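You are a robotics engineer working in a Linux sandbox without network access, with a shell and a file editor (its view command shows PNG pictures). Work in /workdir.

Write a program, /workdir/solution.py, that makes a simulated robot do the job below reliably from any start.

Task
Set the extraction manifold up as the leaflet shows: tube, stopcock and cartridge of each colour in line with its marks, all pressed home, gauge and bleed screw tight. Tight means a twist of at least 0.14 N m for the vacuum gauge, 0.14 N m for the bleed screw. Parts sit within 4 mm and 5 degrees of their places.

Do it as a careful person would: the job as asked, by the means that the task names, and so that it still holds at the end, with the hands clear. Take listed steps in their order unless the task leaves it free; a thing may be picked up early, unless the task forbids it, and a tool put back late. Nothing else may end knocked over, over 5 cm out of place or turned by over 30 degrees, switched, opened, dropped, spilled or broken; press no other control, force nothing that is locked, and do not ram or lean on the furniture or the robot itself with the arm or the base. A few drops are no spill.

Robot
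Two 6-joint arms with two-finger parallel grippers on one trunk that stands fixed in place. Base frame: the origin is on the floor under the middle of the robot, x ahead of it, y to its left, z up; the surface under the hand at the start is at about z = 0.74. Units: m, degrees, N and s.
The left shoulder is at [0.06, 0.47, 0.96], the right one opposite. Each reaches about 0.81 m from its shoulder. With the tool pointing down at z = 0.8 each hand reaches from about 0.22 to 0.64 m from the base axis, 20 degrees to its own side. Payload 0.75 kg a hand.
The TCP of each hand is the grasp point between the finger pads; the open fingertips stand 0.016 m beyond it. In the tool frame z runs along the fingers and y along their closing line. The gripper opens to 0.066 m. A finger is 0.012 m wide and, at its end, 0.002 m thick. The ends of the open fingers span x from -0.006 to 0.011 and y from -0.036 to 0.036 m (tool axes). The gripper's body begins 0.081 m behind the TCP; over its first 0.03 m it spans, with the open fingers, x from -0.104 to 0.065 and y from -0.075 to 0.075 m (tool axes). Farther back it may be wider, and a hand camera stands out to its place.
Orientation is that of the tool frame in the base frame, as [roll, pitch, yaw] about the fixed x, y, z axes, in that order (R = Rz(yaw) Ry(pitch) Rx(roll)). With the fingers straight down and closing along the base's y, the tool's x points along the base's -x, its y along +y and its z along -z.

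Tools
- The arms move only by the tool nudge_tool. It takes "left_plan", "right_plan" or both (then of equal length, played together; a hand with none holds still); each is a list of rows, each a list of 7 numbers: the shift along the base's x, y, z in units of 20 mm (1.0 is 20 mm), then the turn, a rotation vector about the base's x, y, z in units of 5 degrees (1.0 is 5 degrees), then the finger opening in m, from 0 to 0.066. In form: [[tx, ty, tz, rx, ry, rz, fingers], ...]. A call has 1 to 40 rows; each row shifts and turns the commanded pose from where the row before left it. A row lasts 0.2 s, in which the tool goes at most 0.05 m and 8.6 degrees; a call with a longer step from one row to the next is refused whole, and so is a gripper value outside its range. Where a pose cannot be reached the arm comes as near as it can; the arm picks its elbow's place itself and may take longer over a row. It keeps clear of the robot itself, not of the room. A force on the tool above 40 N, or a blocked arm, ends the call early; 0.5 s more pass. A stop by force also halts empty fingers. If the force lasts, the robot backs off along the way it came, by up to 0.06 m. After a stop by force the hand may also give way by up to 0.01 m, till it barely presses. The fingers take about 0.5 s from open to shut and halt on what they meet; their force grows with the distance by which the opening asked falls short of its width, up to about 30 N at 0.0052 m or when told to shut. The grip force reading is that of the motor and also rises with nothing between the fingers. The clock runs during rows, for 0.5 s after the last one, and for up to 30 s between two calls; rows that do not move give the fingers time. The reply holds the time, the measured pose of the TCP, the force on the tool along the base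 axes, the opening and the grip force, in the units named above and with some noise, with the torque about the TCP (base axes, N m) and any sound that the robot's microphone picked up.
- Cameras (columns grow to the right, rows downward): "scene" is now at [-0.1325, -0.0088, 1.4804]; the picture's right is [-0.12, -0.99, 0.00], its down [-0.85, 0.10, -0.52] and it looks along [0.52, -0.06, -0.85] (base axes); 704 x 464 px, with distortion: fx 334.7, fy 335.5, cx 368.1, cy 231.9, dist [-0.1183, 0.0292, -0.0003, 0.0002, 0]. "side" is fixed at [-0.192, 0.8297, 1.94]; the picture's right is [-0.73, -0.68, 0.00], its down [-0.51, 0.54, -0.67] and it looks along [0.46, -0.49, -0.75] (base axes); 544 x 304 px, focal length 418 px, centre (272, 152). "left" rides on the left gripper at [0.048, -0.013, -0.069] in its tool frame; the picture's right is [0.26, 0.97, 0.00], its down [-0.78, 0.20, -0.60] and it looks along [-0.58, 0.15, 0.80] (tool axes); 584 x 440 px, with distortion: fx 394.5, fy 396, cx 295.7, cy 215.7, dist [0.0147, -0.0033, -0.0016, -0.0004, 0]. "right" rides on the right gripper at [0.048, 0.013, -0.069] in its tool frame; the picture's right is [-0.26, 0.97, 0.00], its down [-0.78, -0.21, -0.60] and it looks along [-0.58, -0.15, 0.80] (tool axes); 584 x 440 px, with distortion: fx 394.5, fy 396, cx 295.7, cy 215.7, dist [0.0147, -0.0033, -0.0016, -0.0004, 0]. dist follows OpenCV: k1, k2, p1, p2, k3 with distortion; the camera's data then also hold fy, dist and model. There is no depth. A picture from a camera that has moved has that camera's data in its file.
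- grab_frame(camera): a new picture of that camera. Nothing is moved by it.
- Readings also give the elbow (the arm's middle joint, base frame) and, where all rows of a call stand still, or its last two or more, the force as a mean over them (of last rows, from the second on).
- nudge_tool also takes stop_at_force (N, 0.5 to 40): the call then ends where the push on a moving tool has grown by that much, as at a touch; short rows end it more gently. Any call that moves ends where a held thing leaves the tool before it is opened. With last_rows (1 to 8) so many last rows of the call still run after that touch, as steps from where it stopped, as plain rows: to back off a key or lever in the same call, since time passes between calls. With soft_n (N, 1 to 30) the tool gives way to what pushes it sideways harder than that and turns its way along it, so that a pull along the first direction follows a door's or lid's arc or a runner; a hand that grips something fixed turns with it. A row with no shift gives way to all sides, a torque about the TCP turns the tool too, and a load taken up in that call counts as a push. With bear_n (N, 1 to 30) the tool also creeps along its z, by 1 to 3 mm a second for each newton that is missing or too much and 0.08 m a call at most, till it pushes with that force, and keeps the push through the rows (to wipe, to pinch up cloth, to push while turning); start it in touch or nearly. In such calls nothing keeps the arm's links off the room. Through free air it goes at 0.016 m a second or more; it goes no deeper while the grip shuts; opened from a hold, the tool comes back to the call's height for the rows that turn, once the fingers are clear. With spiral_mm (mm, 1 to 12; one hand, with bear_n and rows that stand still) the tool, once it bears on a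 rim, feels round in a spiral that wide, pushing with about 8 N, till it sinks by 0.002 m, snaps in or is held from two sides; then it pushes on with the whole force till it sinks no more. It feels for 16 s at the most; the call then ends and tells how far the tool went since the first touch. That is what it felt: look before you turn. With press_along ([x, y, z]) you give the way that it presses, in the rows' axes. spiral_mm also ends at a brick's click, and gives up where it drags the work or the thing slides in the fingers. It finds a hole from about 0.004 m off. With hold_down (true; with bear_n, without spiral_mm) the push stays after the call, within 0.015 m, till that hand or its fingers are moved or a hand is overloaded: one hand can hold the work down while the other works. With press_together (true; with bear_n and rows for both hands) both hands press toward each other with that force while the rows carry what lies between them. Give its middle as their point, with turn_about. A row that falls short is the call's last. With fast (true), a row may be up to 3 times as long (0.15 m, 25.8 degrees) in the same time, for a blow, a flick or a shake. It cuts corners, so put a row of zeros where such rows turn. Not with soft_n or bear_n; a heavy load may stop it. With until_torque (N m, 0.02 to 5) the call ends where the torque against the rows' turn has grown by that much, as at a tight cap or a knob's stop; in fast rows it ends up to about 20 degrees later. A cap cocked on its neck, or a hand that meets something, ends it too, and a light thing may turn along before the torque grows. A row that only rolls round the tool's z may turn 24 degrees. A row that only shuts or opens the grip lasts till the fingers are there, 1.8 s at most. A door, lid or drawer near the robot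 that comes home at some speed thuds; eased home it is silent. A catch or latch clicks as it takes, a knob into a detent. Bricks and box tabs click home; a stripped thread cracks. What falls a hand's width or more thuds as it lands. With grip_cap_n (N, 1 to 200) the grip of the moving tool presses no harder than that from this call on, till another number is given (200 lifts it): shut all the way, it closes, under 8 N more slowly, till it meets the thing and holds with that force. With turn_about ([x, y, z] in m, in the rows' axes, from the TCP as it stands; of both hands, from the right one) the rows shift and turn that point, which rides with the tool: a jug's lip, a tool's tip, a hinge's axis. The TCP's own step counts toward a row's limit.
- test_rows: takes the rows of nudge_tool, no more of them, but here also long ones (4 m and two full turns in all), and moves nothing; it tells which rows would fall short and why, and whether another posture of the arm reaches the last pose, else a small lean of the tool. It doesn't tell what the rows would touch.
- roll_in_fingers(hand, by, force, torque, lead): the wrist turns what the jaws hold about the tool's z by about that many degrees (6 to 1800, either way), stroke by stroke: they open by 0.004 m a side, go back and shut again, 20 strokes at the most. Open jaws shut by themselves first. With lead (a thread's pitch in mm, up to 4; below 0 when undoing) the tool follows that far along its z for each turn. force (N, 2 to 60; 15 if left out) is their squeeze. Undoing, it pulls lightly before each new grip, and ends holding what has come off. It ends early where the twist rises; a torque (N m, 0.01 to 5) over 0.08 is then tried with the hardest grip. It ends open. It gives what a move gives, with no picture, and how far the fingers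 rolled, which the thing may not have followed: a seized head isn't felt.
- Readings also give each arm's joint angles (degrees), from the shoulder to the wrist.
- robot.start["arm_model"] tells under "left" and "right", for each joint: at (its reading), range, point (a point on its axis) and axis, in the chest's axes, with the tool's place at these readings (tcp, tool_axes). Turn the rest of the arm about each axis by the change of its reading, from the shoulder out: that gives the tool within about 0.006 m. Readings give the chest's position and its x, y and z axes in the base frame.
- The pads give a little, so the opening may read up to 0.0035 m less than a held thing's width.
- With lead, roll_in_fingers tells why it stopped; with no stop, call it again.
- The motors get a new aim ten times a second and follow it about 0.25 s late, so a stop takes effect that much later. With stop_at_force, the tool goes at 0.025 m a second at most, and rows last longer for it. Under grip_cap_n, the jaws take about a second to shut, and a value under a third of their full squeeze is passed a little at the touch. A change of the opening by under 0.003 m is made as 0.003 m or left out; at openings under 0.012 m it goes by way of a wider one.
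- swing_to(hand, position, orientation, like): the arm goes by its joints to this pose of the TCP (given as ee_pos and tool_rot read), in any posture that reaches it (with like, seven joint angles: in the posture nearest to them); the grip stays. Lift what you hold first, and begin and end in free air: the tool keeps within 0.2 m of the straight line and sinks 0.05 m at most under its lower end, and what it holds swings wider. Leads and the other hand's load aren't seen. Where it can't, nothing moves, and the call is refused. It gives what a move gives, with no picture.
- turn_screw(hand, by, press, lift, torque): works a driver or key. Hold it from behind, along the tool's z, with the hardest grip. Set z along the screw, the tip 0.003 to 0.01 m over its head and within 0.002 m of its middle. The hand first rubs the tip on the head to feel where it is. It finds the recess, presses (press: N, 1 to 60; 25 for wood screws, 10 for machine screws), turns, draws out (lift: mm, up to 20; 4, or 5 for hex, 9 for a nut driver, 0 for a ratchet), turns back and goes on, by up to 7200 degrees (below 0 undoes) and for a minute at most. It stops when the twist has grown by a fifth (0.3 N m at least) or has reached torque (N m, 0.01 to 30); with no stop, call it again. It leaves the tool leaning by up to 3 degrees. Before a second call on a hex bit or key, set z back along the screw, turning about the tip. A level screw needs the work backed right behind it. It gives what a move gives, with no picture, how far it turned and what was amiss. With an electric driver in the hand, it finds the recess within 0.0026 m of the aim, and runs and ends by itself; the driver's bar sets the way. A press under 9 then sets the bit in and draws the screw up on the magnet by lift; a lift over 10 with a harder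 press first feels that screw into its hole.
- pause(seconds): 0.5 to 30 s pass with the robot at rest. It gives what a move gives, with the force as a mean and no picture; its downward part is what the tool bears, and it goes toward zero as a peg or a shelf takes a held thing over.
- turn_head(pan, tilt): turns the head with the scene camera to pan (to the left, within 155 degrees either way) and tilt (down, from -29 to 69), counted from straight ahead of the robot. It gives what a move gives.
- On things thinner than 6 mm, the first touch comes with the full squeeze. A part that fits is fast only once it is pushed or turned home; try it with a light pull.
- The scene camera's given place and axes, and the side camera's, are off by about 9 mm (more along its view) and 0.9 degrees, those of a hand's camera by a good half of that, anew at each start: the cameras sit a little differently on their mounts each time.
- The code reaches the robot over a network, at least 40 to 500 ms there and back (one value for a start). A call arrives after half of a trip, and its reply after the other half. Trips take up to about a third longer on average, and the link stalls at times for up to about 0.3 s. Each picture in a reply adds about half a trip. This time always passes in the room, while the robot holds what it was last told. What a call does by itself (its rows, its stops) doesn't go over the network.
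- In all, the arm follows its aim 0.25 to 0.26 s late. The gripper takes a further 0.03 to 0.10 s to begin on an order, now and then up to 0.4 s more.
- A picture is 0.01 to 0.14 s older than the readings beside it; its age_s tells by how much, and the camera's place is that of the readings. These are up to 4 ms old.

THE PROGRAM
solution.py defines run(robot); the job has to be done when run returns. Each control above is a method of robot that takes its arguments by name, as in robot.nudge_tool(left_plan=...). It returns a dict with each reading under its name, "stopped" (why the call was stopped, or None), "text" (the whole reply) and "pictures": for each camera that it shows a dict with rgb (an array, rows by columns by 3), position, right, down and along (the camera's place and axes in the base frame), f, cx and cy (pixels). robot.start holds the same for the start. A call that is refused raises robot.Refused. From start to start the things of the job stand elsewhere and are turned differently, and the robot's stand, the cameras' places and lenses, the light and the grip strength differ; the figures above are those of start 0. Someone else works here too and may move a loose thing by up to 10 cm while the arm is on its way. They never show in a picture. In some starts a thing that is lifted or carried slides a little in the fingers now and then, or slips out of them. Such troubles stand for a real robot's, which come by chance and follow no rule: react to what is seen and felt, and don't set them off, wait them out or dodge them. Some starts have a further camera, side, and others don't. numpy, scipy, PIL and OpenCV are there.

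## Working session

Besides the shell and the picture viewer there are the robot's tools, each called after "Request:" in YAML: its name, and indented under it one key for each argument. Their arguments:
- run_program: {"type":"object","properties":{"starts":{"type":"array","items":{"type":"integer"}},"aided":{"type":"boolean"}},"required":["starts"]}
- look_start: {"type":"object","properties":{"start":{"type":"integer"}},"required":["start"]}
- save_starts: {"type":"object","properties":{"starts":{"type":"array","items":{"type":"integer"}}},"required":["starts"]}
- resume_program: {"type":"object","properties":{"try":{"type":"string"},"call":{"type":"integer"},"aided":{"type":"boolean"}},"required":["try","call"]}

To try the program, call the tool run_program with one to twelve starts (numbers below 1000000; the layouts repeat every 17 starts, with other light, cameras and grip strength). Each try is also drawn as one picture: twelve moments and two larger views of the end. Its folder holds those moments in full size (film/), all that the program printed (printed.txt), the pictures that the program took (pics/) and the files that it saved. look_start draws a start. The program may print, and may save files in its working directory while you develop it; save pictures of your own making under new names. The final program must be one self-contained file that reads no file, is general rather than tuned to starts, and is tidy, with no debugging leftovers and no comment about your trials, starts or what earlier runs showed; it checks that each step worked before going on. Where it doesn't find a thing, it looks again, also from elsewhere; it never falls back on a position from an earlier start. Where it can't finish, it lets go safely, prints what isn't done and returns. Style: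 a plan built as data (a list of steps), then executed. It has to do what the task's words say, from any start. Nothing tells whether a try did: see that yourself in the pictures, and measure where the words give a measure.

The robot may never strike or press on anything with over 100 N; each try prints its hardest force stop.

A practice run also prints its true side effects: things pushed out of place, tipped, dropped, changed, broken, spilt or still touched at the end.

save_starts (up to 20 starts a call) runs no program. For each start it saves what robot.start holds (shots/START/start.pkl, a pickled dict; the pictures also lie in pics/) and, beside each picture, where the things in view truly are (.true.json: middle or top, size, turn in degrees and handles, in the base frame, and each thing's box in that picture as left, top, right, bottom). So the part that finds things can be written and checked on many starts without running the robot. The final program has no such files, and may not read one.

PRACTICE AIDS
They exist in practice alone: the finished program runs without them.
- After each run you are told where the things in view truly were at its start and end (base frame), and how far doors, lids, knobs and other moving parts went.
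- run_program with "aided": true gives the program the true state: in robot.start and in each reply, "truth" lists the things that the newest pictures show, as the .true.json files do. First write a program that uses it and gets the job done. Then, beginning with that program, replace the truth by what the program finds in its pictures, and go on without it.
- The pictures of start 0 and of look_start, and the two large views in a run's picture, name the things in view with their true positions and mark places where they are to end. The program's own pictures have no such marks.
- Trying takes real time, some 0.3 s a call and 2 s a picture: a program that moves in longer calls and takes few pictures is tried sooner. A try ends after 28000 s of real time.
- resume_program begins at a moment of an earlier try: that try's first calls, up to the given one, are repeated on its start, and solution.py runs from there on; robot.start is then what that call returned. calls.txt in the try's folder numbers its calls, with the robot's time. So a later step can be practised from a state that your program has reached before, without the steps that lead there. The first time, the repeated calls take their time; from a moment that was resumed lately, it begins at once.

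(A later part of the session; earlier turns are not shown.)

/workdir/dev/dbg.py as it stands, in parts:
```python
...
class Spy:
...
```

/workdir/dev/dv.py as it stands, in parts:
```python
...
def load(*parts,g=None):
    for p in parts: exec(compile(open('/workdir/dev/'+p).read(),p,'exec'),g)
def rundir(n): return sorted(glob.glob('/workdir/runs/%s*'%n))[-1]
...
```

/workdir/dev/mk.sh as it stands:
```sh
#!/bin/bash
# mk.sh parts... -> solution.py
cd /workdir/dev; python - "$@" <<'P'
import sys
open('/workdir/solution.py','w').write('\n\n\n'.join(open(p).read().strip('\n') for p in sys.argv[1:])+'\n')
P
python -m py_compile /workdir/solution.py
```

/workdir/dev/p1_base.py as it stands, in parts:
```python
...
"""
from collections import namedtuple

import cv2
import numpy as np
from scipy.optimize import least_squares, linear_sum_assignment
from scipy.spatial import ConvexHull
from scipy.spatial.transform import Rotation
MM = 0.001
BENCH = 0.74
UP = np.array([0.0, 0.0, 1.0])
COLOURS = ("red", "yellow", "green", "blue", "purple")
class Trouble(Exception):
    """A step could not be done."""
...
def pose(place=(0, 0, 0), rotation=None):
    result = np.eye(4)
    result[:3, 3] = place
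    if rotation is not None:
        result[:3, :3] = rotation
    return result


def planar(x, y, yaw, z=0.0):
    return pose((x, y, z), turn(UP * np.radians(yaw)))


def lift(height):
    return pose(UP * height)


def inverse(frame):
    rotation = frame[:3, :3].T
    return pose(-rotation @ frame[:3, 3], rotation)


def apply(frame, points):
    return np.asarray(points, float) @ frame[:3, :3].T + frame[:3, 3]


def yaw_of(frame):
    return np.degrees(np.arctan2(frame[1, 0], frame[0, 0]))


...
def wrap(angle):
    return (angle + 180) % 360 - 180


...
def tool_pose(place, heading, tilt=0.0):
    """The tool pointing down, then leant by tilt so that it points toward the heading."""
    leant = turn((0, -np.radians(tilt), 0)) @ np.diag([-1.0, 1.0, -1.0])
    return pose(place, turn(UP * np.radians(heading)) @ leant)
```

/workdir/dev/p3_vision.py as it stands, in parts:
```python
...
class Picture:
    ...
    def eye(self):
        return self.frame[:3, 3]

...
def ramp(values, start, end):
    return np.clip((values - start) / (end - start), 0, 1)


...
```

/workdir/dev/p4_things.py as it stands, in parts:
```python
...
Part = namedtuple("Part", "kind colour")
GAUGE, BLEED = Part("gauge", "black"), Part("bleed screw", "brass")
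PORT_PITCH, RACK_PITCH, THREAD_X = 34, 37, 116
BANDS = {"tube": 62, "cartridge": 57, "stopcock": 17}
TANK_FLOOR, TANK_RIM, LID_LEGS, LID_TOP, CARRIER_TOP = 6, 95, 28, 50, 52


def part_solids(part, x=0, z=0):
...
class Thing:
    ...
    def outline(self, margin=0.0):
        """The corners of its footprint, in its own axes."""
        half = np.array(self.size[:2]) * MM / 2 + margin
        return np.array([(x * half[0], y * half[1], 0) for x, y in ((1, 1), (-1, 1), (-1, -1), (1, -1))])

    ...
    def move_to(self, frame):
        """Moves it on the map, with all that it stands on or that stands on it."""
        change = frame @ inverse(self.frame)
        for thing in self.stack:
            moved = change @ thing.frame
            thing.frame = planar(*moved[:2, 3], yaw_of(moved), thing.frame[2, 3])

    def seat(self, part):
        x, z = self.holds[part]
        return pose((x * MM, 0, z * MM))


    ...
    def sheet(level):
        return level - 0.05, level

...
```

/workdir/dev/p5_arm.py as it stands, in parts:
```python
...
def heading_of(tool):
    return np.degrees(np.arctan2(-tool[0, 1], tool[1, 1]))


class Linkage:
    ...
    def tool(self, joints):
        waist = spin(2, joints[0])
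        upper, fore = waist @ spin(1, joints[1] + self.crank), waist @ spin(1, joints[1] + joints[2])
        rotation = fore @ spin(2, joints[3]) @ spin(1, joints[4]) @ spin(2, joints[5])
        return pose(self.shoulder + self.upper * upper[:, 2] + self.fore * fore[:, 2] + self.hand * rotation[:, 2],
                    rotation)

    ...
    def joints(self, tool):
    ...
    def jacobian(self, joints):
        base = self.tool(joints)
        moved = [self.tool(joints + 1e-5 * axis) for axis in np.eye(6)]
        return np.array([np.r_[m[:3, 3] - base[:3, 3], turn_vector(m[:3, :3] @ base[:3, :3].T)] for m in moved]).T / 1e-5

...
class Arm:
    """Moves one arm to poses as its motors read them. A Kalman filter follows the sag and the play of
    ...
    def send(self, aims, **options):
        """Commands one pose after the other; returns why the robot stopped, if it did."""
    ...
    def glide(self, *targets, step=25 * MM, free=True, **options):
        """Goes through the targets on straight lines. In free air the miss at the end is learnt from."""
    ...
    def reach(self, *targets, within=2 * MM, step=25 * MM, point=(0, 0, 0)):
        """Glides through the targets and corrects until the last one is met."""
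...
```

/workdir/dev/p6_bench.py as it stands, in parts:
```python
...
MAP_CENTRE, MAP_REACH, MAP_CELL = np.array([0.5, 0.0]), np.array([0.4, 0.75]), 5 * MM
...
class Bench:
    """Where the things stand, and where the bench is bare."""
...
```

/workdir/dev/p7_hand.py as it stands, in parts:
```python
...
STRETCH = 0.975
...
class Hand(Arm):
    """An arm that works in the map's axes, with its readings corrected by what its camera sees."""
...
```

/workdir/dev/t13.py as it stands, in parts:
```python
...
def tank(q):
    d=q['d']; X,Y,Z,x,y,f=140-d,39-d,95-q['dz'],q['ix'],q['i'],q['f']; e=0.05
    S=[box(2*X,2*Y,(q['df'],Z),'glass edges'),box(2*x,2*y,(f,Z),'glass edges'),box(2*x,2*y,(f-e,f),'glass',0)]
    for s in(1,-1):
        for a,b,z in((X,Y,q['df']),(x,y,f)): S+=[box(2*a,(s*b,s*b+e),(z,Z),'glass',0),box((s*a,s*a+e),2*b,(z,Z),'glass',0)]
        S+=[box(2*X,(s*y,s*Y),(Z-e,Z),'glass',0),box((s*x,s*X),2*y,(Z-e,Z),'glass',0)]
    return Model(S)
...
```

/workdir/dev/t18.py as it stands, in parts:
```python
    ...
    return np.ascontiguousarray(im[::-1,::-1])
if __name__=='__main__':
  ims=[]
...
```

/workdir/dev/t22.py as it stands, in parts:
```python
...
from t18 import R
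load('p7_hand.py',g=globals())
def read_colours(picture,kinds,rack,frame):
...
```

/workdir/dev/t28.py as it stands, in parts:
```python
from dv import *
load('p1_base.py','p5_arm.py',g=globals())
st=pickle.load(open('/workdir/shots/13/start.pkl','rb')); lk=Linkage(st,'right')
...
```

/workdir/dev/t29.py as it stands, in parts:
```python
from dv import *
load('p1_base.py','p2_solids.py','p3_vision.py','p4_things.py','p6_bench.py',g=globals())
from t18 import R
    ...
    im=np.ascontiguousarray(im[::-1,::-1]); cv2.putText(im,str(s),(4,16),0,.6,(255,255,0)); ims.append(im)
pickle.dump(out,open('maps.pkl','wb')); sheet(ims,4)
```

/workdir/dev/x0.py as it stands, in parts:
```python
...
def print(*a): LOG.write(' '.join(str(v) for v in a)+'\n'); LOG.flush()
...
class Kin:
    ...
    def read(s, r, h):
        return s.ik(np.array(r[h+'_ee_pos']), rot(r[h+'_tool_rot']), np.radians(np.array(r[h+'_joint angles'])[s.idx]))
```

```bash
cd /workdir/dev
cat > p9_plan.py <<'E'
# ----------------------------------------------------------------------------------------------
# Choosing grasps, and where the tank should stand
# ----------------------------------------------------------------------------------------------

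PAD = np.array([2, 0, 6]) * MM
# How high a thing is taken, how wide it is there and how far the fingers open for it (mm); from which
# sides (None if it is round) and with what tilts; how far it is lifted over its seat on the way in.
Handling = namedtuple("Handling", "height width opening headings tilts rise")
HANDLING = {
    "carrier": Handling(52, 38, 58, (0, 180), (0, 10, 20, 30, -10, -20, -30), 125),
    "tube": Handling(67, 16, 28, None, (0, 8, 16, 24), 85),
    "lid": Handling(51, 26, 46, (0, 180), (0, 10, 20, 30, -10, -20, -30), 60),
    "gauge": Handling(30, 40, 58, None, (0, 10, 20, 30, 40), 35),
    "bleed screw": Handling(28, 25.4, 42, None, (0, 10, 20, 30, 40), 35),
    "stopcock": Handling(29, 12, 24, (90, 78, 102, 65, 115, -90, -65, -115), (0, 10, 20, 28, 35), 35),
    "cartridge": Handling(58, 15.3, 28, None, (0, 10, 20, 28, 35, 42), 40),
}
# Where the open tank may be taken by its wall: x, y, the wall's direction, and what a metre of way costs there.
WALLS = [(x, y, 0, 1 + abs(x) / 25) for x in (0, -55, 55, -105, 105) for y in (-36, 36)]
END_WALLS = [(x, 0, 90, 7) for x in (-137, 137)]
WALL_HEIGHT, WALL_TILT, REGRASP = 88, 28, 0.3


def held_at(point, heading, tilt):
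    """The tool's pose when its pads hold the point (mm)."""
    return tool_pose(np.array(point) * MM, heading, tilt) @ pose(-PAD)


def grips_for(kind):
    """The tool's poses in a thing's axes, each with a cost for being awkward."""
    handling = HANDLING[kind]
    for heading in handling.headings or (0,):
        for tilt in handling.tilts:
            aside = abs(heading - 90) if kind == "stopcock" else 0
            yield held_at((0, 0, handling.height), heading, tilt), 0.15 * (tilt / 40) ** 2 + 0.05 * (tilt < 0) + aside / 1500


class Stands:
    """Places and directions that a thing may have on the bench, as arrays that broadcast."""

    def __init__(self, x, y, yaw, limit=STRETCH):
        self.x, self.y, self.yaw, self.limit = x, y, yaw, limit

    @classmethod
    def at(cls, frame):
        return cls(*frame[:2, 3], yaw_of(frame))

    def place(self, point):
        cos, sin = np.cos(np.radians(self.yaw)), np.sin(np.radians(self.yaw))
        return self.x + cos * point[0] - sin * point[1], self.y + sin * point[0] + cos * point[1]

    def strain(self, hand, seat, grip, is_round=False, most_roll=150):
        """What it costs the hand to hold a thing at that seat of each stand; infinite if it cannot."""
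        wrist = grip @ pose(-UP * hand.linkage.hand)
        x, y, z = hand.linkage.shoulder + hand.offset + hand.linkage.hand * (UP - hand.skew.T @ UP) * (-1, -1, 0)
        xs, ys = self.place((seat if is_round else seat @ wrist)[:3, 3])
        away = np.hypot(xs - x, ys - y) + is_round * wrist[0, 3]
        stretch = np.hypot(away, BENCH + (seat @ wrist)[2, 3] - z) / (hand.linkage.upper + hand.linkage.fore)
        roll = 0 if is_round else wrap(np.degrees(np.arctan2(ys - y, xs - x)) - self.yaw - heading_of(seat @ grip))
        cost = 30 * np.maximum(stretch - 0.9, 0) ** 2 + 10 * np.maximum(0.42 - stretch, 0) ** 2
        return np.where((stretch < self.limit) & (np.abs(roll) < most_roll), cost, np.inf)

    def room(self, free):
        """How far the tank at each stand is from the nearest place on the map that is not free."""
        distances = cv2.distanceTransform(np.pad(free, 1), cv2.DIST_L2, 5)[1:-1, 1:-1]
        distances = (distances - cv2.distanceTransform(1 - free, cv2.DIST_L2, 5)) * MAP_CELL
        least = np.inf
        for point in product(np.linspace(-0.14, 0.14, 13), (-0.039, 0, 0.039)):
            cells = [np.rint((v - corner) / MAP_CELL).astype(int).clip(0, count - 1)
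                     for v, corner, count in zip(self.place(point), MAP_CENTRE - MAP_REACH, free.shape)]
            least = np.minimum(least, distances[cells[0], cells[1]])
        return least


def without_footprints(free, things):
    free = free.copy()
    for thing in things:
        corners = apply(thing.frame, thing.outline(0.03 * (thing.name == "leaflet")))[:, :2]
        cells = (corners - MAP_CENTRE + MAP_REACH) / MAP_CELL
        cv2.fillConvexPoly(free, np.rint(cells[:, ::-1] * 16).astype(np.int32), 0, shift=4)
    return free


class Errand(namedtuple("Errand", "kind source part target seat")):
    """A thing or a part of one (then source is its rack) that goes to a seat, given in the target's axes."""

    @property
    def name(self):
        return f"{self.part.colour} {self.kind}" if self.kind in BANDS else self.kind

    @property
    def start(self):
        """Where it is, in its source's axes."""
        return self.source.seat(self.part) if self.part else np.eye(4)

    def effort(self, hands, stands):
        """What the errand costs, at best, with the tank at each stand."""
        handling, best = HANDLING[self.kind], np.inf
        is_round, over = handling.headings is None, lift(handling.rise * MM + STACKING[self.target.name]) @ self.seat
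        for hand, (grip, awkward) in product(hands, grips_for(self.kind)):
            fetch = Stands.at(self.source.frame).strain(hand, lift(0.04) @ self.start, grip, is_round)
            if np.isfinite(fetch):
                best = np.minimum(best, fetch + awkward + stands.strain(hand, over, grip, is_round))
        if self.part in (GAUGE, BLEED):
            upright = held_at((0, 0, handling.height), 0, 0)
            best = best + np.minimum(*[2 * stands.strain(hand, over, upright, True) for hand in hands])
        return best


class Stations:
    """Plans the moves of the open tank, on a grid of stands that has its present one in it."""

    def __init__(self, bench, hands):
        self.bench, self.hands = bench, hands
        (x, y), yaw = bench.tank.frame[:2, 3], yaw_of(bench.tank.frame)
        xs, ys = [v + 0.02 * np.arange(min(round((low - v) / 0.02), 0), max(round((high - v) / 0.02), 0) + 1)
                  for v, low, high in ((x, 0.26, 0.62), (y, -0.24, 0.24))]
        self.shape = (36, len(xs), len(ys))
        self.here = [np.ravel_multi_index((k, np.abs(xs - x).argmin(), np.abs(ys - y).argmin()), self.shape)
                     for k in (0, 18)]
        limit = np.full(self.shape, STRETCH - 0.02)
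        limit.flat[self.here] = STRETCH
        self.stands = Stands(xs[:, None], ys, yaw + 10.0 * np.arange(36)[:, None, None], limit)

    def frame(self, index):
        k, i, j = np.unravel_index(index, self.shape)
        return planar(self.stands.x[i, 0], self.stands.y[j], self.stands.yaw[k, 0, 0], BENCH)

    def next_move(self, phases):
        """Each phase is a list of errands. Returns whether the tank is better taken the other way round,
        and the first move as (hand, wall, heading, frames), which is None if it may stay."""
        bench, costs = self.bench, 0.0
        for index in reversed(range(len(phases))):
            gone = [errand.source for phase in phases[:index] for errand in phase if not errand.part]
            obstacles = [t for t in bench.things if t not in bench.tank.stack and t not in gone]
            room = self.stands.room(without_footprints(bench.bare, obstacles))
            empty = bench.carrier in obstacles
            costs, leads, holds = self._spread(costs + self._cost(phases[index], room), room, WALLS + END_WALLS * empty)
        node = min(self.here[:1 + empty], key=lambda here: costs.flat[here])
        if not np.isfinite(costs.flat[node]):
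            raise Trouble("there is no way to bring the tank within reach")
        turned, node, count, frames = node != self.here[0], leads[node], costs.size, []
        hold = holds[node // count - 1] if node >= count else None
        while node >= count:
            frames.append(self.frame(node % count))
            node = leads[node]
        return turned, hold and (*hold, frames)

    def _cost(self, errands, room):
        """The cost of a phase at each stand; the hands need some room round the racks they take from."""
        cost = 0.3 * ramp(room, 0.02, -0.01) ** 2
        for kind in {errand.kind for errand in errands}:
            alike = sorted((e for e in errands if e.kind == kind), key=lambda e: e.seat[0, 3])
            cost = cost + np.maximum(*[e.effort(self.hands, self.stands) for e in (alike[0], alike[-1])])
            if alike[0].part:
                apart = self.stands.room(without_footprints(np.ones_like(self.bench.bare), [alike[0].source]))
                cost = cost + 0.4 * ramp(apart, 0.04 if kind == "tube" else 0.08, 0) ** 2
        return cost

    def _spread(self, goal_costs, room, walls):
        """The least cost from each stand on, by way of holds on the tank's walls and the moves they allow.
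        Nodes are the stands, first with no hold and then with each; leads gives the next node on the way."""
        count, cells = goal_costs.size, np.arange(goal_costs.size).reshape(self.shape)
        toll = np.where(room > -0.015, 1 + 60 * ramp(room, 0.025, -0.015) ** 3, np.inf)
        holds, edges = [], []
        for hand, (x, y, direction, price), turned in product(self.hands, walls, (0, 180)):
            grip = held_at((x, y, WALL_HEIGHT + 15), direction + turned, WALL_TILT)
            strain = self.stands.strain(hand, np.eye(4), grip, most_roll=115)
            rate = (toll * (price + 3 * strain)).ravel()
            holds.append((hand, (x, y), direction + turned))
            first, able = len(holds) * count, np.flatnonzero(np.isfinite(rate))
            edges += [(able + first, able, REGRASP + strain.flat[able]), (able, able + first, np.full(len(able), 1e-6))]
            for step in ((1, 0, 0), (0, 1, 0), (0, 0, 1), (0, 1, 1), (0, 1, -1)):
                others = np.roll(np.pad(cells, ((0, 0), (1, 1), (1, 1)), constant_values=-1), step, (0, 1, 2))
                others = others[:, 1:-1, 1:-1].ravel()[able]
                joined = (others >= 0) & np.isfinite(rate[others])
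                ends = able[joined], others[joined]
                weights = 0.01 * np.linalg.norm(step) * (rate[ends[0]] + rate[ends[1]])
                edges += [(ends[0] + first, ends[1] + first, weights), (ends[1] + first, ends[0] + first, weights)]
        goal, goals = (len(holds) + 1) * count, np.flatnonzero(np.isfinite(goal_costs))
        edges.append((np.full(len(goals), goal), goals, goal_costs.flat[goals] + 1e-6))
        sources, targets, weights = map(np.concatenate, zip(*edges))
        costs, leads = dijkstra(csr_matrix((weights, (sources, targets)), (goal + 1, goal + 1)), indices=goal,
                                return_predecessors=True)
        return costs[:count].reshape(self.shape), np.where(leads == goal, -1, leads), holds


def errands_for(bench):
    """For each kind of thing, the errands that are still to be done."""
    seats = {"tube": (bench.carrier, 4), "gauge": (bench.lid, 42), "bleed screw": (bench.lid, 42),
             "stopcock": (bench.lid, 42), "cartridge": (bench.lid, 70)}
    errands = {kind: [] for kind in HANDLING}
    for thing in (bench.carrier, bench.lid):
        if thing not in bench.tank.stack:
            errands[thing.name].append(Errand(thing.name, thing, None, bench.tank, lift(STACKING[thing.name])))
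    for rack in bench.racks:
        for part in rack.holds:
            target, z = seats[part.kind]
            x = (COLOURS.index(part.colour) - 2) * PORT_PITCH if part.kind in BANDS else THREAD_X * (1 - 2 * (part == GAUGE))
            errands[part.kind].append(Errand(part.kind, rack, part, target, pose((x * MM, 0, z * MM))))
    return errands
E
python - <<'P'
s=open('p1_base.py').read()
s=s.replace("from collections import namedtuple\n","from collections import namedtuple\nfrom itertools import product\n").replace("from scipy.spatial import Conv","from scipy.sparse import csr_matrix\nfrom scipy.sparse.csgraph import dijkstra\nfrom scipy.spatial import Conv")
open('p1_base.py','w').write(s)
s=open('p4_things.py').read()
s=s.replace("= 6, 95, 28, 50, 52\n","= 6, 95, 28, 50, 52\nSTACKING = {\"tank\": 0.0, \"carrier\": TANK_FLOOR * MM, \"lid\": (TANK_RIM - LID_LEGS) * MM}\n")
open('p4_things.py','w').write(s)
P
cat > t30.py <<'P'
from dv import *
load('p1_base.py','p2_solids.py','p3_vision.py','p4_things.py','p5_arm.py','p6_bench.py','p7_hand.py','p9_plan.py',g=globals())
M=pickle.load(open('maps.pkl','rb')); Hand.calibrate=lambda s,d:None
class Rb: start=pickle.load(open('/workdir/shots/0/start.pkl','rb'))
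PH=[('carrier',),('tube',),('lid','gauge','bleed screw','stopcock','cartridge')]
def sim(s,mod=None):
    b=Bench(Rb); b.bare=M[s][0]
    for t,f in zip(b.things,M[s][1]): t.frame=f.copy()
    if mod: mod(b)
    H=[Hand(Rb,h,b) for h in('left','right')]
    sc=1.3; im=cv2.resize(np.dstack([b.bare*110+40]*3).astype('uint8'),None,fx=sc,fy=sc,interpolation=cv2.INTER_NEAREST)
    f=lambda p:((np.array(p)[...,:2]-MAP_CENTRE+MAP_REACH)/MAP_CELL*sc*16)[...,::-1].astype('i')
    def draw(t,c): cv2.polylines(im,[f(apply(t.frame,t.outline()))],True,c,1,cv2.LINE_AA,4)
    for t in b.things: draw(t,(255,255,255) if t is b.tank else (0,0,0))
    o=[]; t0=time.time(); n=0
    try:
      for k,c in enumerate([(255,255,0),(0,255,255),(255,0,0)]):
        for leg in range(5):
            E=errands_for(b); n+=1; turned,mv=Stations(b,H).next_move([[e for kind in p for e in E[kind]] for p in PH[k:]])
            if turned: b.tank.frame=b.tank.frame@planar(0,0,180)
            if not mv: break
            hand,wall,hd,fr=mv; o.append('%s%s %.0fmm %.0fdeg'%(hand.side[0],wall,1e3*np.linalg.norm((fr[-1]-fr[0])[:2,3]),yaw_of(inverse(fr[0])@fr[-1]))); b.tank.move_to(fr[-1]); draw(b.tank,(0,120,0))
        E=errands_for(b); o.append('['+' '.join('%.2f'%max(float(e.effort(H,Stands.at(b.tank.frame))) for e in E[kind]) for kind in PH[k])+']'); draw(b.tank,c)
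        if k==0: b.carrier.frame=b.tank.frame@lift(.006); b.tank.stack.append(b.carrier)
      cv2.line(im,*[tuple(map(int,f(apply(b.tank.frame,p)))) for p in((-.068,-.02,0),(0,-.02,0))],(255,60,60),2,cv2.LINE_AA,4)
    except Trouble as e: o.append(str(e))
    print(s,'%.1fs'%((time.time()-t0)/n),*o,flush=True)
    im=np.ascontiguousarray(im[::-1,::-1][:,45:-45]); cv2.putText(im,str(s),(4,16),0,.6,(255,255,0)); return im
if __name__=='__main__': sheet([sim(s) for s in range(17)],5)
P
python t30.py
```

```text
0 0.3s r(0, 36) 85mm 20deg [0.04] [0.09] [0.02 0.12 0.04 0.09 0.18]
1 0.3s there is no way to bring the tank within reach
2 0.3s r(0, 36) 144mm 70deg [0.01] [0.03] [0.00 0.08 0.00 0.05 0.06]
3 0.2s [0.02] [0.05] l(0, 36) 141mm -80deg [0.04 0.19 0.12 0.20 0.02]
4 0.3s r(0, 36) 197mm 0deg [0.04] [0.09] [0.00 0.04 0.00 0.01 0.12]
5 0.3s there is no way to bring the tank within reach
6 0.3s r(0, -36) 126mm 20deg [0.03] [0.08] [0.01 0.11 0.00 0.09 0.11]
7 0.3s l(-55, 36) 28mm 0deg [0.13] l(0, -36) 122mm -30deg [0.07] [0.04 0.15 0.04 0.12 0.12]
8 0.2s l(-55, -36) 113mm -20deg [0.22] l(0, -36) 122mm 10deg [0.02] l(0, 36) 45mm -0deg [0.09 0.21 0.02 0.17 0.12]
9 0.3s r(0, -36) 82mm 60deg [0.03] [0.10] [0.03 0.04 0.00 0.04 0.12]
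10 0.3s [0.04] r(0, -36) 141mm -30deg [0.16] [0.01 0.01 0.02 0.01 0.14]
11 0.3s l(0, 36) 20mm -90deg [0.04] [0.07] [0.04 0.15 0.04 0.12 0.13]
12 0.2s [0.23] [0.10] l(0, -36) 102mm 40deg [0.13 0.17 0.11 0.13 0.09]
13 0.3s r(0, 36) 102mm 80deg [0.06] [0.09] [0.04 0.18 0.01 0.19 0.12]
14 0.3s [0.23] r(0, 36) 152mm 100deg [0.06] [0.01 0.09 0.01 0.06 0.09]
15 0.3s r(0, -36) 228mm 40deg [0.03] [0.13] [0.07 0.08 0.03 0.05 0.12]
16 0.3s l(0, 36) 180mm -30deg [0.01] [0.06] [0.03 0.09 0.04 0.07 0.09]
```

View /tmp/a.png

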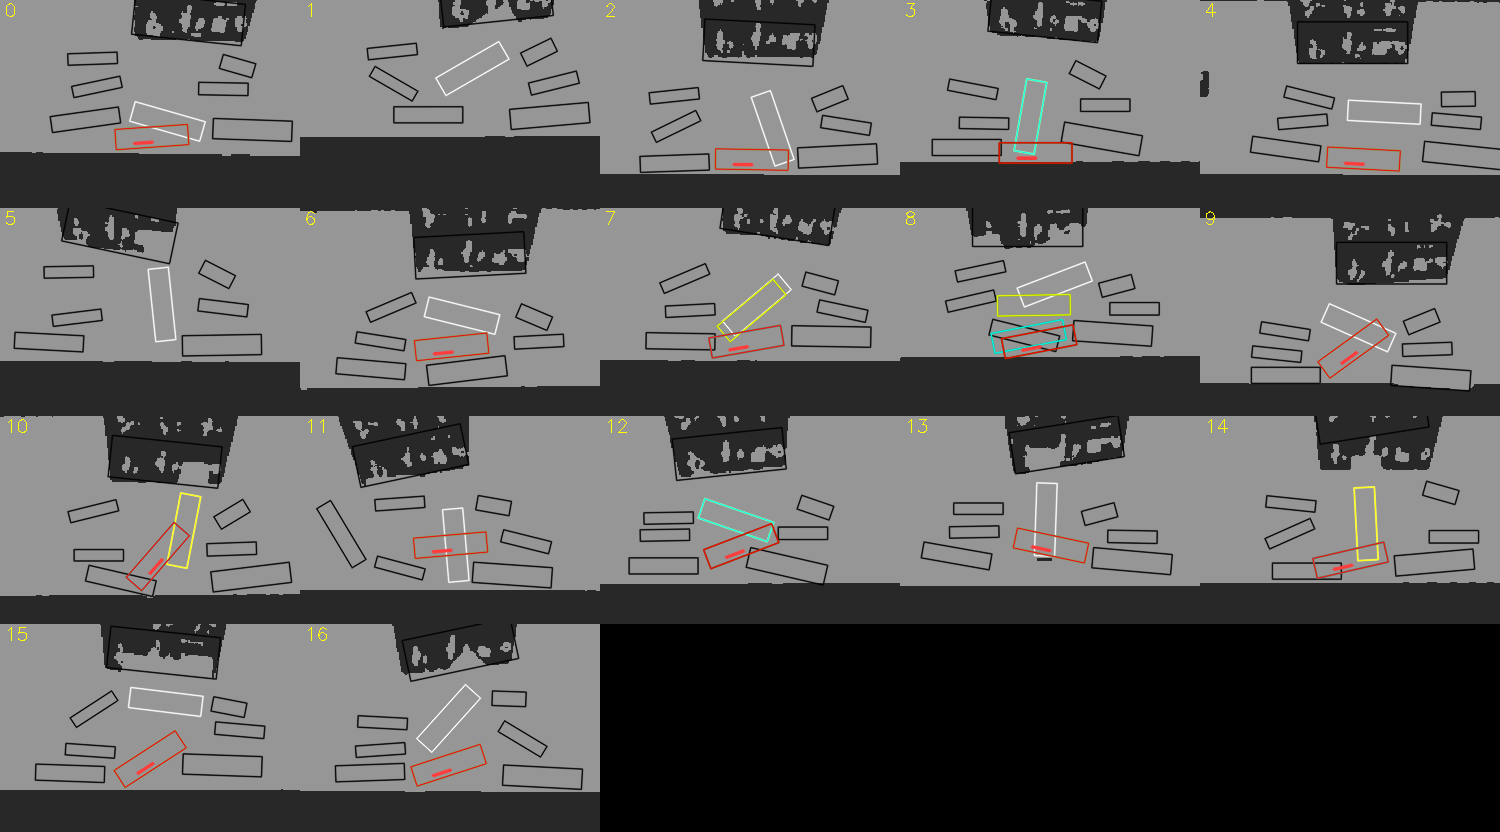

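```bash
cd /workdir/dev; cat > t31.py <<'P'
from t30 import *
for s in range(17):
    b=Bench(Rb); b.bare=M[s][0]
    for t,f in zip(b.things,M[s][1]): t.frame=f.copy()
    H=[Hand(Rb,h,b) for h in('left','right')]; E=errands_for(b); st=Stations(b,H)
    o=[]
    for k,es in E.items():
        d=max(min(np.hypot(*((e.source.frame@e.start)[:2,3]-h.linkage.shoulder[:2])) for h in H) for e in es)
        o.append('%s %.2f/%.2f'%(k[:5],d,max(e.effort(H,st.stands).min() for e in es)))
    print(s,*o)
P
python t31.py
```

```text
0 carri 0.44/0.00 tube 0.62/0.05 lid 0.35/0.00 gauge 0.58/0.01 bleed 0.62/0.04 stopc 0.56/0.01 cartr 0.70/0.18
1 carri 0.56/0.01 tube 0.58/0.02 lid 0.40/0.00 gauge 0.66/0.10 bleed 0.64/0.08 stopc 0.54/0.00 cartr 0.72/0.32
2 carri 0.28/0.00 tube 0.46/0.00 lid 0.27/0.00 gauge 0.49/0.00 bleed 0.49/0.00 stopc 0.41/0.00 cartr 0.54/0.00
3 carri 0.31/0.00 tube 0.47/0.00 lid 0.41/0.00 gauge 0.61/0.04 bleed 0.67/0.12 stopc 0.54/0.00 cartr 0.54/0.00
4 carri 0.35/0.00 tube 0.52/0.00 lid 0.24/0.00 gauge 0.46/0.00 bleed 0.46/0.00 stopc 0.40/0.00 cartr 0.59/0.03
5 carri 0.33/0.00 tube 0.50/0.00 lid 0.36/0.00 gauge 0.60/0.04 bleed 0.64/0.08 stopc 0.53/0.00 cartr 0.64/0.07
6 carri 0.28/0.00 tube 0.42/0.00 lid 0.46/0.00 gauge 0.42/0.00 bleed 0.47/0.00 stopc 0.38/0.00 cartr 0.58/0.01
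7 carri 0.38/0.00 tube 0.55/0.01 lid 0.38/0.00 gauge 0.56/0.01 bleed 0.60/0.04 stopc 0.49/0.00 cartr 0.66/0.12
8 carri 0.51/0.00 tube 0.55/0.01 lid 0.42/0.00 gauge 0.58/0.01 bleed 0.58/0.01 stopc 0.50/0.00 cartr 0.67/0.12
9 carri 0.30/0.00 tube 0.38/0.00 lid 0.24/0.00 gauge 0.44/0.00 bleed 0.45/0.00 stopc 0.38/0.00 cartr 0.46/0.00
10 carri 0.41/0.00 tube 0.46/0.00 lid 0.23/0.00 gauge 0.49/0.00 bleed 0.48/0.00 stopc 0.40/0.00 cartr 0.59/0.03
11 carri 0.39/0.00 tube 0.42/0.00 lid 0.32/0.00 gauge 0.56/0.01 bleed 0.60/0.04 stopc 0.45/0.00 cartr 0.62/0.04
12 carri 0.30/0.00 tube 0.44/0.00 lid 0.42/0.00 gauge 0.51/0.00 bleed 0.55/0.01 stopc 0.51/0.00 cartr 0.50/0.00
13 carri 0.32/0.00 tube 0.47/0.00 lid 0.32/0.00 gauge 0.53/0.00 bleed 0.55/0.01 stopc 0.44/0.00 cartr 0.55/0.01
14 carri 0.39/0.00 tube 0.52/0.00 lid 0.31/0.00 gauge 0.54/0.00 bleed 0.57/0.01 stopc 0.40/0.00 cartr 0.59/0.02
15 carri 0.31/0.00 tube 0.64/0.07 lid 0.35/0.00 gauge 0.53/0.00 bleed 0.56/0.01 stopc 0.48/0.00 cartr 0.47/0.00
16 carri 0.31/0.00 tube 0.45/0.00 lid 0.27/0.00 gauge 0.59/0.02 bleed 0.62/0.04 stopc 0.50/0.00 cartr 0.54/0.00
```

```bash
cd /workdir/dev; cat > t31.py <<'P'
from t30 import *
sp=Stations._spread
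def spy(self,g,room,w):
    r=sp(self,g,room,w); print('goal n',np.isfinite(g).sum(),'min %.2f'%g.min(),'spread n',np.isfinite(r[0]).sum(),'room here %.3f'%room.flat[self.here[0]], 'here',r[0].flat[self.here]); return r
Stations._spread=spy
for s in (1,5): sim(s)
P
python t31.py; python -c "
import pickle;M=pickle.load(open('/workdir/dev/maps.pkl','rb'))
for s in(1,5): print(M[s][1][0][:2].round(2))"
```

```text
goal n 1441 min 0.79 spread n 5062 room here 0.045 here [inf inf]
goal n 1320 min 1.06 spread n 4554 room here 0.045 here [inf inf]
goal n 1302 min 1.39 spread n 1302 room here 0.040 here [inf inf]
1 0.3s there is no way to bring the tank within reach
goal n 1354 min 0.50 spread n 4344 room here -0.020 here [inf inf]
goal n 2069 min 0.59 spread n 3869 room here -0.020 here [inf inf]
goal n 2339 min 0.61 spread n 3833 room here -0.020 here [inf inf]
5 0.3s there is no way to bring the tank within reach
[[ 0.5   0.87  0.    0.63]
 [-0.87  0.5   0.   -0.09]]
[[-0.99  0.1   0.    0.53]
 [-0.1  -0.99  0.   -0.05]]
```

```bash
cd /workdir/dev; python - <<'P'
s=open('p9_plan.py').read()
a=s.index('# Where the open tank may be taken'); b=s.index('def held_at')
s=s[:a]+'''# Where the open tank may be taken by a wall: x, y, heading, the most tilt, and what a metre of way costs there.
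Wall = namedtuple("Wall", "x y heading tilt price")
LONG_WALLS = [Wall(x * way, y, 90 - 90 * way, 40 if x == -100 else 28, 1 + abs(x) / 25)
              for x in (-100, -55, 0, 55, 100) for y in (-36, 36) for way in (1, -1)]
END_WALLS = [Wall(x, 0, heading, 40, 7) for x in (-137, 137) for heading in (90, -90)]
WALL_HEIGHT, REGRASP = 88, 0.3


'''+s[b:]
s=s.replace('''def without_footprints(free, things):
    free = free.copy()
    for thing in things:
        corners = apply(thing.frame, thing.outline(0.03 * (thing.name == "leaflet")))[:, :2]
        cells = (corners - MAP_CENTRE + MAP_REACH) / MAP_CELL
        cv2.fillConvexPoly(free, np.rint(cells[:, ::-1] * 16).astype(np.int32), 0, shift=4)
    return free
''','''def footprints(things, margin=0.0):
    """The cells of the map that the things stand on."""
    covered = np.zeros(np.rint(2 * MAP_REACH / MAP_CELL).astype(int), np.uint8)
    for thing in things:
        cells = (apply(thing.frame, thing.outline(margin))[:, :2] - MAP_CENTRE + MAP_REACH) / MAP_CELL
        cv2.fillConvexPoly(covered, np.rint(cells[:, ::-1] * 16).astype(np.int32), 1, shift=4)
    return covered
''')
s=s.replace('''            room = self.stands.room(without_footprints(bench.bare, obstacles))
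            empty = bench.carrier in obstacles
            costs, leads, holds = self._spread(costs + self._cost(phases[index], room), room, WALLS + END_WALLS * empty)
''','''            room = self.stands.room(ground & ~footprints(obstacles) | footprints([bench.tank]))
            empty = bench.carrier in obstacles
            costs, leads, holds = self._spread(costs + self._cost(phases[index], room), room, LONG_WALLS + END_WALLS * empty)
''').replace('''        bench, costs = self.bench, 0.0
''','''        bench, costs = self.bench, 0.0
        ground = cv2.erode(bench.bare, np.ones((5, 5)))
''').replace("without_footprints(np.ones_like(self.bench.bare), [alike[0].source])","1 - footprints([alike[0].source])")
s=s.replace('''        for hand, (x, y, direction, price), turned in product(self.hands, walls, (0, 180)):
            grip = held_at((x, y, WALL_HEIGHT + 15), direction + turned, WALL_TILT)
''','''        for hand, wall in product(self.hands, walls):
            grip = held_at((wall.x, wall.y, WALL_HEIGHT + 15), wall.heading, wall.tilt)
''').replace("(price + 3 * strain)","(wall.price + 3 * strain)").replace("holds.append((hand, (x, y), direction + turned))","holds.append((hand, wall))").replace("(hand, wall, heading, frames)","(hand, wall, frames)")
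open('p9_plan.py','w').write(s)
s=open('t30.py').read().replace("hand,wall,hd,fr=mv","hand,wall,fr=mv").replace("hand.side[0],wall,","hand.side[0],wall[:2],")
s=s.replace("if __name__=='__main__': sheet([sim(s) for s in range(17)],5)","""def shove(seed):
    def mod(b):
        r=np.random.default_rng(seed)
        for _ in range(200):
            t=[b.tank,b.tank,b.carrier,b.lid,*b.racks][r.integers(8)]; old=t.frame; a=r.uniform(0,6.28); t.frame=pose((0.09*np.cos(a),0.09*np.sin(a),0))@old
            if not (footprints([t],0.01)&(footprints([o for o in b.things if o is not t])|(1-b.bare))).any() and t.frame[0,3]<max(0.62,old[0,3]): print('  moved',t.name,end=' '); return
            t.frame=old
    return mod
if __name__=='__main__':
    k=int(sys.argv[1]); sheet([sim(s,shove(s+100*k) if k else None) for s in range(17)],5)""")
open('t30.py','w').write(s)
P
python t30.py 0 | sed -n '2p;6p;9p;13p'; for k in 1 2 3; do python t30.py $k | cut -c1-170; done
```

```text
1 0.3s there is no way to bring the tank within reach
5 0.3s r(0, -36) 161mm 90deg [0.01] [0.05] [0.08 0.21 0.08 0.18 0.07]
8 0.3s there is no way to bring the tank within reach
12 0.2s [0.23] [0.10] l(0, -36) 102mm 40deg [0.13 0.17 0.11 0.13 0.09]
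  moved stopcock rack 0 0.3s r(0, 36) 72mm 10deg [0.05] [0.13] [0.01 0.10 0.04 0.09 0.18]
  moved carrier 1 0.3s there is no way to bring the tank within reach
  moved screw rack 2 0.3s r(0, 36) 128mm 70deg [0.01] [0.05] [0.00 0.08 0.01 0.06 0.07]
  moved tube rack 3 0.2s [0.02] [0.05] l(0, -36) 80mm -70deg [0.11 0.19 0.17 0.14 0.20]
  moved tank 4 0.3s r(0, 36) 102mm 0deg [0.04] [0.10] [0.00 0.04 0.00 0.02 0.12]
  moved cartridge rack 5 0.3s r(0, -36) 161mm 90deg [0.01] [0.05] [0.08 0.21 0.08 0.18 0.07]
  moved screw rack 6 0.3s r(0, -36) 126mm 20deg [0.03] [0.08] [0.01 0.11 0.01 0.09 0.11]
  moved tank 7 0.3s l(-100, 36) 126mm 0deg [0.09] l(0, -36) 100mm -30deg [0.09] [0.05 0.15 0.04 0.11 0.12]
  moved cartridge rack 8 0.3s there is no way to bring the tank within reach
  moved tube rack 9 0.3s r(0, 36) 63mm -0deg [0.08] [0.06] [0.02 0.16 0.00 0.21 0.09]
  moved screw rack 10 0.3s [0.04] r(0, -36) 113mm -30deg [0.20] [0.00 0.01 0.02 0.01 0.20]
  moved tank 11 0.3s r(0, 36) 89mm 90deg [0.04] [0.07] [0.05 0.16 0.04 0.13 0.14]
  moved tube rack 12 0.2s [0.23] [0.10] l(0, -36) 102mm 40deg [0.13 0.17 0.11 0.13 0.09]
  moved screw rack 13 0.3s l(0, 36) 113mm -20deg [0.00] [0.02] l(0, -36) 100mm -70deg [0.04 0.18 0.06 0.16 0.15]
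  moved cartridge rack 14 0.3s [0.23] r(0, 36) 152mm 90deg [0.05] [0.01 0.10 0.01 0.09 0.08]
  moved cartridge rack 15 0.3s r(0, -36) 215mm 30deg [0.02] [0.10] [0.11 0.15 0.07 0.10 0.12]
  moved tube rack 16 0.3s l(0, 36) 180mm -30deg [0.01] [0.06] [0.03 0.09 0.04 0.07 0.09]
  moved carrier 0 0.3s r(0, 36) 72mm 10deg [0.04] [0.10] [0.03 0.15 0.04 0.14 0.18]
  moved tube rack 1 0.3s l(-100, -36) 144mm -30deg l(0, -36) 45mm 0deg [0.17] l(0, -36) 82mm 0deg [0.07] l(0, -36) 82mm 0deg [0.04 0.19 0.08 0.13 0.36]
  moved carrier 2 0.3s r(0, 36) 72mm 50deg [0.08] [0.08] [0.01 0.11 0.00 0.13 0.11]
  moved tank 3 0.2s l(0, 36) 85mm -0deg [0.03] [0.06] l(0, -36) 60mm -70deg [0.13 0.22 0.21 0.16 0.17]
  moved carrier 4 0.3s r(0, 36) 189mm 0deg [0.02] [0.06] [0.00 0.05 0.00 0.04 0.10]
  moved tube rack 5 0.3s r(0, 36) 161mm 90deg [0.01] [0.05] [0.08 0.21 0.08 0.18 0.07]
  moved stopcock rack 6 0.3s r(0, -36) 126mm 20deg [0.03] [0.08] [0.01 0.11 0.00 0.12 0.11]
  moved stopcock rack 7 0.3s l(-55, 36) 28mm 0deg [0.13] l(0, -36) 122mm -40deg [0.06] [0.04 0.17 0.04 0.15 0.12]
  moved tube rack 8 0.3s there is no way to bring the tank within reach
  moved screw rack 9 0.3s r(0, 36) 102mm 10deg [0.03] [0.05] [0.02 0.10 0.00 0.10 0.08]
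  moved cartridge rack 10 0.3s [0.04] r(0, -36) 113mm -30deg [0.20] [0.00 0.01 0.02 0.01 0.20]
  moved cartridge rack 11 0.3s r(0, 36) 20mm 90deg [0.04] [0.07] [0.04 0.15 0.04 0.12 0.13]
  moved screw rack 12 0.2s [0.23] [0.10] l(0, -36) 102mm 40deg [0.13 0.17 0.14 0.13 0.09]
  moved carrier 13 0.3s l(0, 36) 102mm -90deg [0.04] [0.12] [0.04 0.16 0.01 0.14 0.12]
  moved cartridge rack 14 0.3s [0.23] r(0, 36) 152mm 90deg [0.05] [0.01 0.10 0.01 0.09 0.08]
  moved carrier 15 0.3s r(0, -36) 228mm 40deg [0.03] [0.13] [0.07 0.08 0.03 0.05 0.12]
  moved screw rack 16 0.3s l(0, 36) 180mm -30deg [0.01] [0.06] [0.03 0.09 0.01 0.07 0.09]
  moved screw rack 0 0.3s r(0, 36) 72mm 10deg [0.05] [0.13] [0.01 0.10 0.01 0.09 0.18]
  moved screw rack 1 0.3s there is no way to bring the tank within reach
  moved stopcock rack 2 0.3s r(0, 36) 128mm 70deg [0.01] [0.05] [0.00 0.08 0.00 0.06 0.07]
  moved cartridge rack 3 0.2s [0.02] [0.05] l(0, -36) 80mm -70deg [0.11 0.19 0.17 0.14 0.20]
  moved tank 4 0.3s r(0, -36) 272mm 0deg [0.04] [0.09] [0.00 0.04 0.00 0.02 0.12]
  moved cartridge rack 5 0.3s r(0, -36) 161mm 90deg [0.01] [0.05] [0.08 0.21 0.08 0.18 0.07]
  moved screw rack 6 0.3s r(0, -36) 126mm 20deg [0.03] [0.08] [0.01 0.11 0.01 0.09 0.11]
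  moved stopcock rack 7 0.3s l(-55, 36) 28mm 0deg [0.13] l(0, -36) 122mm -40deg [0.06] [0.04 0.17 0.04 0.15 0.12]
  moved screw rack 8 0.3s there is no way to bring the tank within reach
  moved screw rack 9 0.3s r(0, -36) 82mm 60deg [0.03] [0.10] [0.03 0.04 0.00 0.04 0.12]
  moved cartridge rack 10 0.3s [0.04] r(0, -36) 113mm -30deg [0.20] [0.00 0.01 0.02 0.01 0.20]
  moved cartridge rack 11 0.3s r(0, 36) 20mm 90deg [0.04] [0.07] [0.04 0.15 0.04 0.12 0.17]
  moved lid 12 0.3s there is no way to bring the tank within reach
  moved cartridge rack 13 0.3s l(0, 36) 102mm -90deg [0.04] [0.12] [0.04 0.16 0.01 0.14 0.12]
  moved screw rack 14 0.3s [0.23] r(0, 36) 152mm 90deg [0.05] [0.01 0.10 0.01 0.09 0.08]
  moved stopcock rack 15 0.3s r(0, -36) 228mm 40deg [0.03] [0.13] [0.07 0.08 0.03 0.05 0.12]
  moved cartridge rack 16 0.3s l(0, 36) 180mm -30deg [0.01] [0.06] [0.03 0.09 0.04 0.07 0.09]
```

```bash
cd /workdir/dev
cat > e12.py <<'E'
def run(robot):
    robot=Spy(robot); a=Arm(robot,'right'); D=[]
    def cmd(qs,tag):
        st=a.send([a.linkage.tool(q) for q in qs]); r=a.reply
        D.append((tag,np.degrees(qs[-1]),np.degrees(a.joints),np.r_[r['right_contact_force'],r['right_torque']],a.linkage.jacobian(a.joints),a.reading,st)); return st
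    a.opening=0
    for xy,tilt in(((0.42,0.0),15),((0.34,-0.1),0),((0.42,0.05),35)):
        hd=np.degrees(np.arctan2(xy[1]+0.47,xy[0]-0.06))
        a.reach(tool_pose((*xy,0.95),hd,tilt),within=0.01); a.reach(tool_pose((*xy,0.775),hd,tilt)); a.glide(tool_pose((*xy,0.752),hd,tilt),free=False,step=5*MM)
        q0=a.linkage.joints(a.aim); cmd([q0]*3,'zero')
        for d in((1,0,0),(2,0,0),(3,0,0),(3,1,0),(3,2,0),(3,2,1),(3,2,0),(3,2,-1),(3,1,-1),(3,1,0),(3,1,1),(2,1,1),(2,1,0),(1,0.5,0),(0,0,0)):
            q=q0+np.radians([0,d[0]*2,d[1]*0.8,0,d[2]*0.8,0]); last=a.linkage.joints(a.aim)
            if cmd([last+(q-last)*t for t in(.33,.67,1,1,1,1)],str(d)): break
        a.reach(tool_pose((*xy,0.9),hd,tilt),within=0.02)
    _pk.dump(D,open('D.pkl','wb'))
E
./mk.sh p1_base.py p2_solids.py p3_vision.py p5_arm.py dbg.py e12.py
```

```text
(no output)
```

Request:
run_program:
  starts: [15]

```text
start 15: the program crashed; ended at 5 s after 1 calls; force stops 1, the hardest at 40 N; side effects: none; picture: runs/016_start15/film.png
truly, at the start (base frame, m): manifold tank middle [0.589, -0.06, 0.787], turned 84.0 degrees; tube carrier middle [0.326, 0.31, 0.782], turned -92.0 degrees; manifold lid middle [0.354, -0.283, 0.765], turned -93.0 degrees; red collection tube middle [0.409, 0.193, 0.781], turned -95.0 degrees; yellow collection tube middle [0.42, 0.303, 0.781], turned -95.0 degrees; green collection tube middle [0.406, 0.156, 0.781], turned -95.0 degrees; blue collection tube middle [0.416, 0.266, 0.781], turned -95.0 degrees; purple collection tube middle [0.413, 0.229, 0.781], turned -95.0 degrees; red stopcock middle [0.486, -0.346, 0.766], turned -93.0 degrees; red cartridge middle [0.554, 0.249, 0.781], turned -57.0 degrees; yellow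 stopcock middle [0.484, -0.383, 0.766], turned -93.0 degrees; yellow cartridge middle [0.614, 0.155, 0.781], turned -57.0 degrees; green stopcock middle [0.49, -0.272, 0.766], turned -93.0 degrees; green cartridge middle [0.574, 0.218, 0.781], turned -57.0 degrees; blue stopcock middle [0.482, -0.42, 0.766], turned -93.0 degrees; blue cartridge middle [0.534, 0.28, 0.781], turned -57.0 degrees
truly, at the end (base frame, m): manifold tank middle [0.589, -0.06, 0.787], turned 84.0 degrees; tube carrier middle [0.326, 0.31, 0.782], turned -92.0 degrees; manifold lid middle [0.354, -0.283, 0.765], turned -93.0 degrees; red collection tube middle [0.409, 0.193, 0.781], turned -95.0 degrees; yellow collection tube middle [0.42, 0.303, 0.781], turned -95.0 degrees; green collection tube middle [0.406, 0.156, 0.781], turned -95.0 degrees; blue collection tube middle [0.416, 0.266, 0.781], turned -95.0 degrees; purple collection tube middle [0.413, 0.229, 0.781], turned -95.0 degrees; red stopcock middle [0.486, -0.346, 0.766], turned -93.0 degrees; red cartridge middle [0.554, 0.249, 0.781], turned -57.0 degrees; yellow stopcock middle [0.484, -0.383, 0.766], turned -93.0 degrees; yellow cartridge middle [0.614, 0.155, 0.781], turned -57.0 degrees; green stopcock middle [0.49, -0.272, 0.766], turned -93.0 degrees; green cartridge middle [0.574, 0.218, 0.781], turned -57.0 degrees; blue stopcock middle [0.482, -0.42, 0.766], turned -93.0 degrees; blue cartridge middle [0.534, 0.28, 0.781], turned -57.0 degrees
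Traceback (most recent call last):
  File "solution.py", line 775, in run
    a.reach(tool_pose((*xy,0.95),hd,tilt),within=0.01); a.reach(tool_pose((*xy,0.775),hd,tilt)); a.glide(tool_pose((*xy,0.752),hd,tilt),free=False,step=5*MM)
    ~~~~~~~^^^^^^^^^^^^^^^^^^^^^^^^^^^^^^^^^^^^^^^^^^^
  File "solution.py", line 707, in reach
    raise Trouble(f"the {self.side} arm was stopped: {stopped}")
<run_path>.Trouble: the right arm was stopped: stopped in row 18 (right hand): the force on the tool passed its limit at 40 N (the readings are from after the stop) (hand on the other arm); the commanded pose is now the measured one
```

```bash
cd /workdir/dev; cat > t32.py <<'P'
from dv import *
D=pickle.load(open(rundir('016')+'/D.pkl','rb')); np.set_printoptions(precision=2,floatmode='fixed',sign=' ',linewidth=200)
for t,c,q,F,J,T,st in D:
    u=np.array([np.cos(np.radians(q[0])),np.sin(np.radians(q[0])),0]); n=np.cross([0,0,1],u)
    if t=='zero': T0=T; print()
    print('%-12s'%t,(c-q)[[1,2,4]],'Fr %.1f Fz %.1f M %.2f'%(F[:3]@u,F[2],F[3:]@n),'tau',(J.T@F)[[1,2,4]],'dr %.1f dz %.1f dp %.1f'%((T-T0)[:3,3]@u*1e3,(T-T0)[2,3]*1e3,np.degrees((T-T0)[:3,2]@u)),(st or '')[:30])
P
python t32.py
```

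```text
Traceback (most recent call last):
  File "/workdir/dev/t32.py", line 2, in <module>
    D=pickle.load(open(rundir('016')+'/D.pkl','rb')); np.set_printoptions(precision=2,floatmode='fixed',sign=' ',linewidth=200)
                  ~~~~^^^^^^^^^^^^^^^^^^^^^^^^^^^^^
FileNotFoundError: [Errno 2] No such file or directory: '/workdir/runs/016_start15/D.pkl'
```

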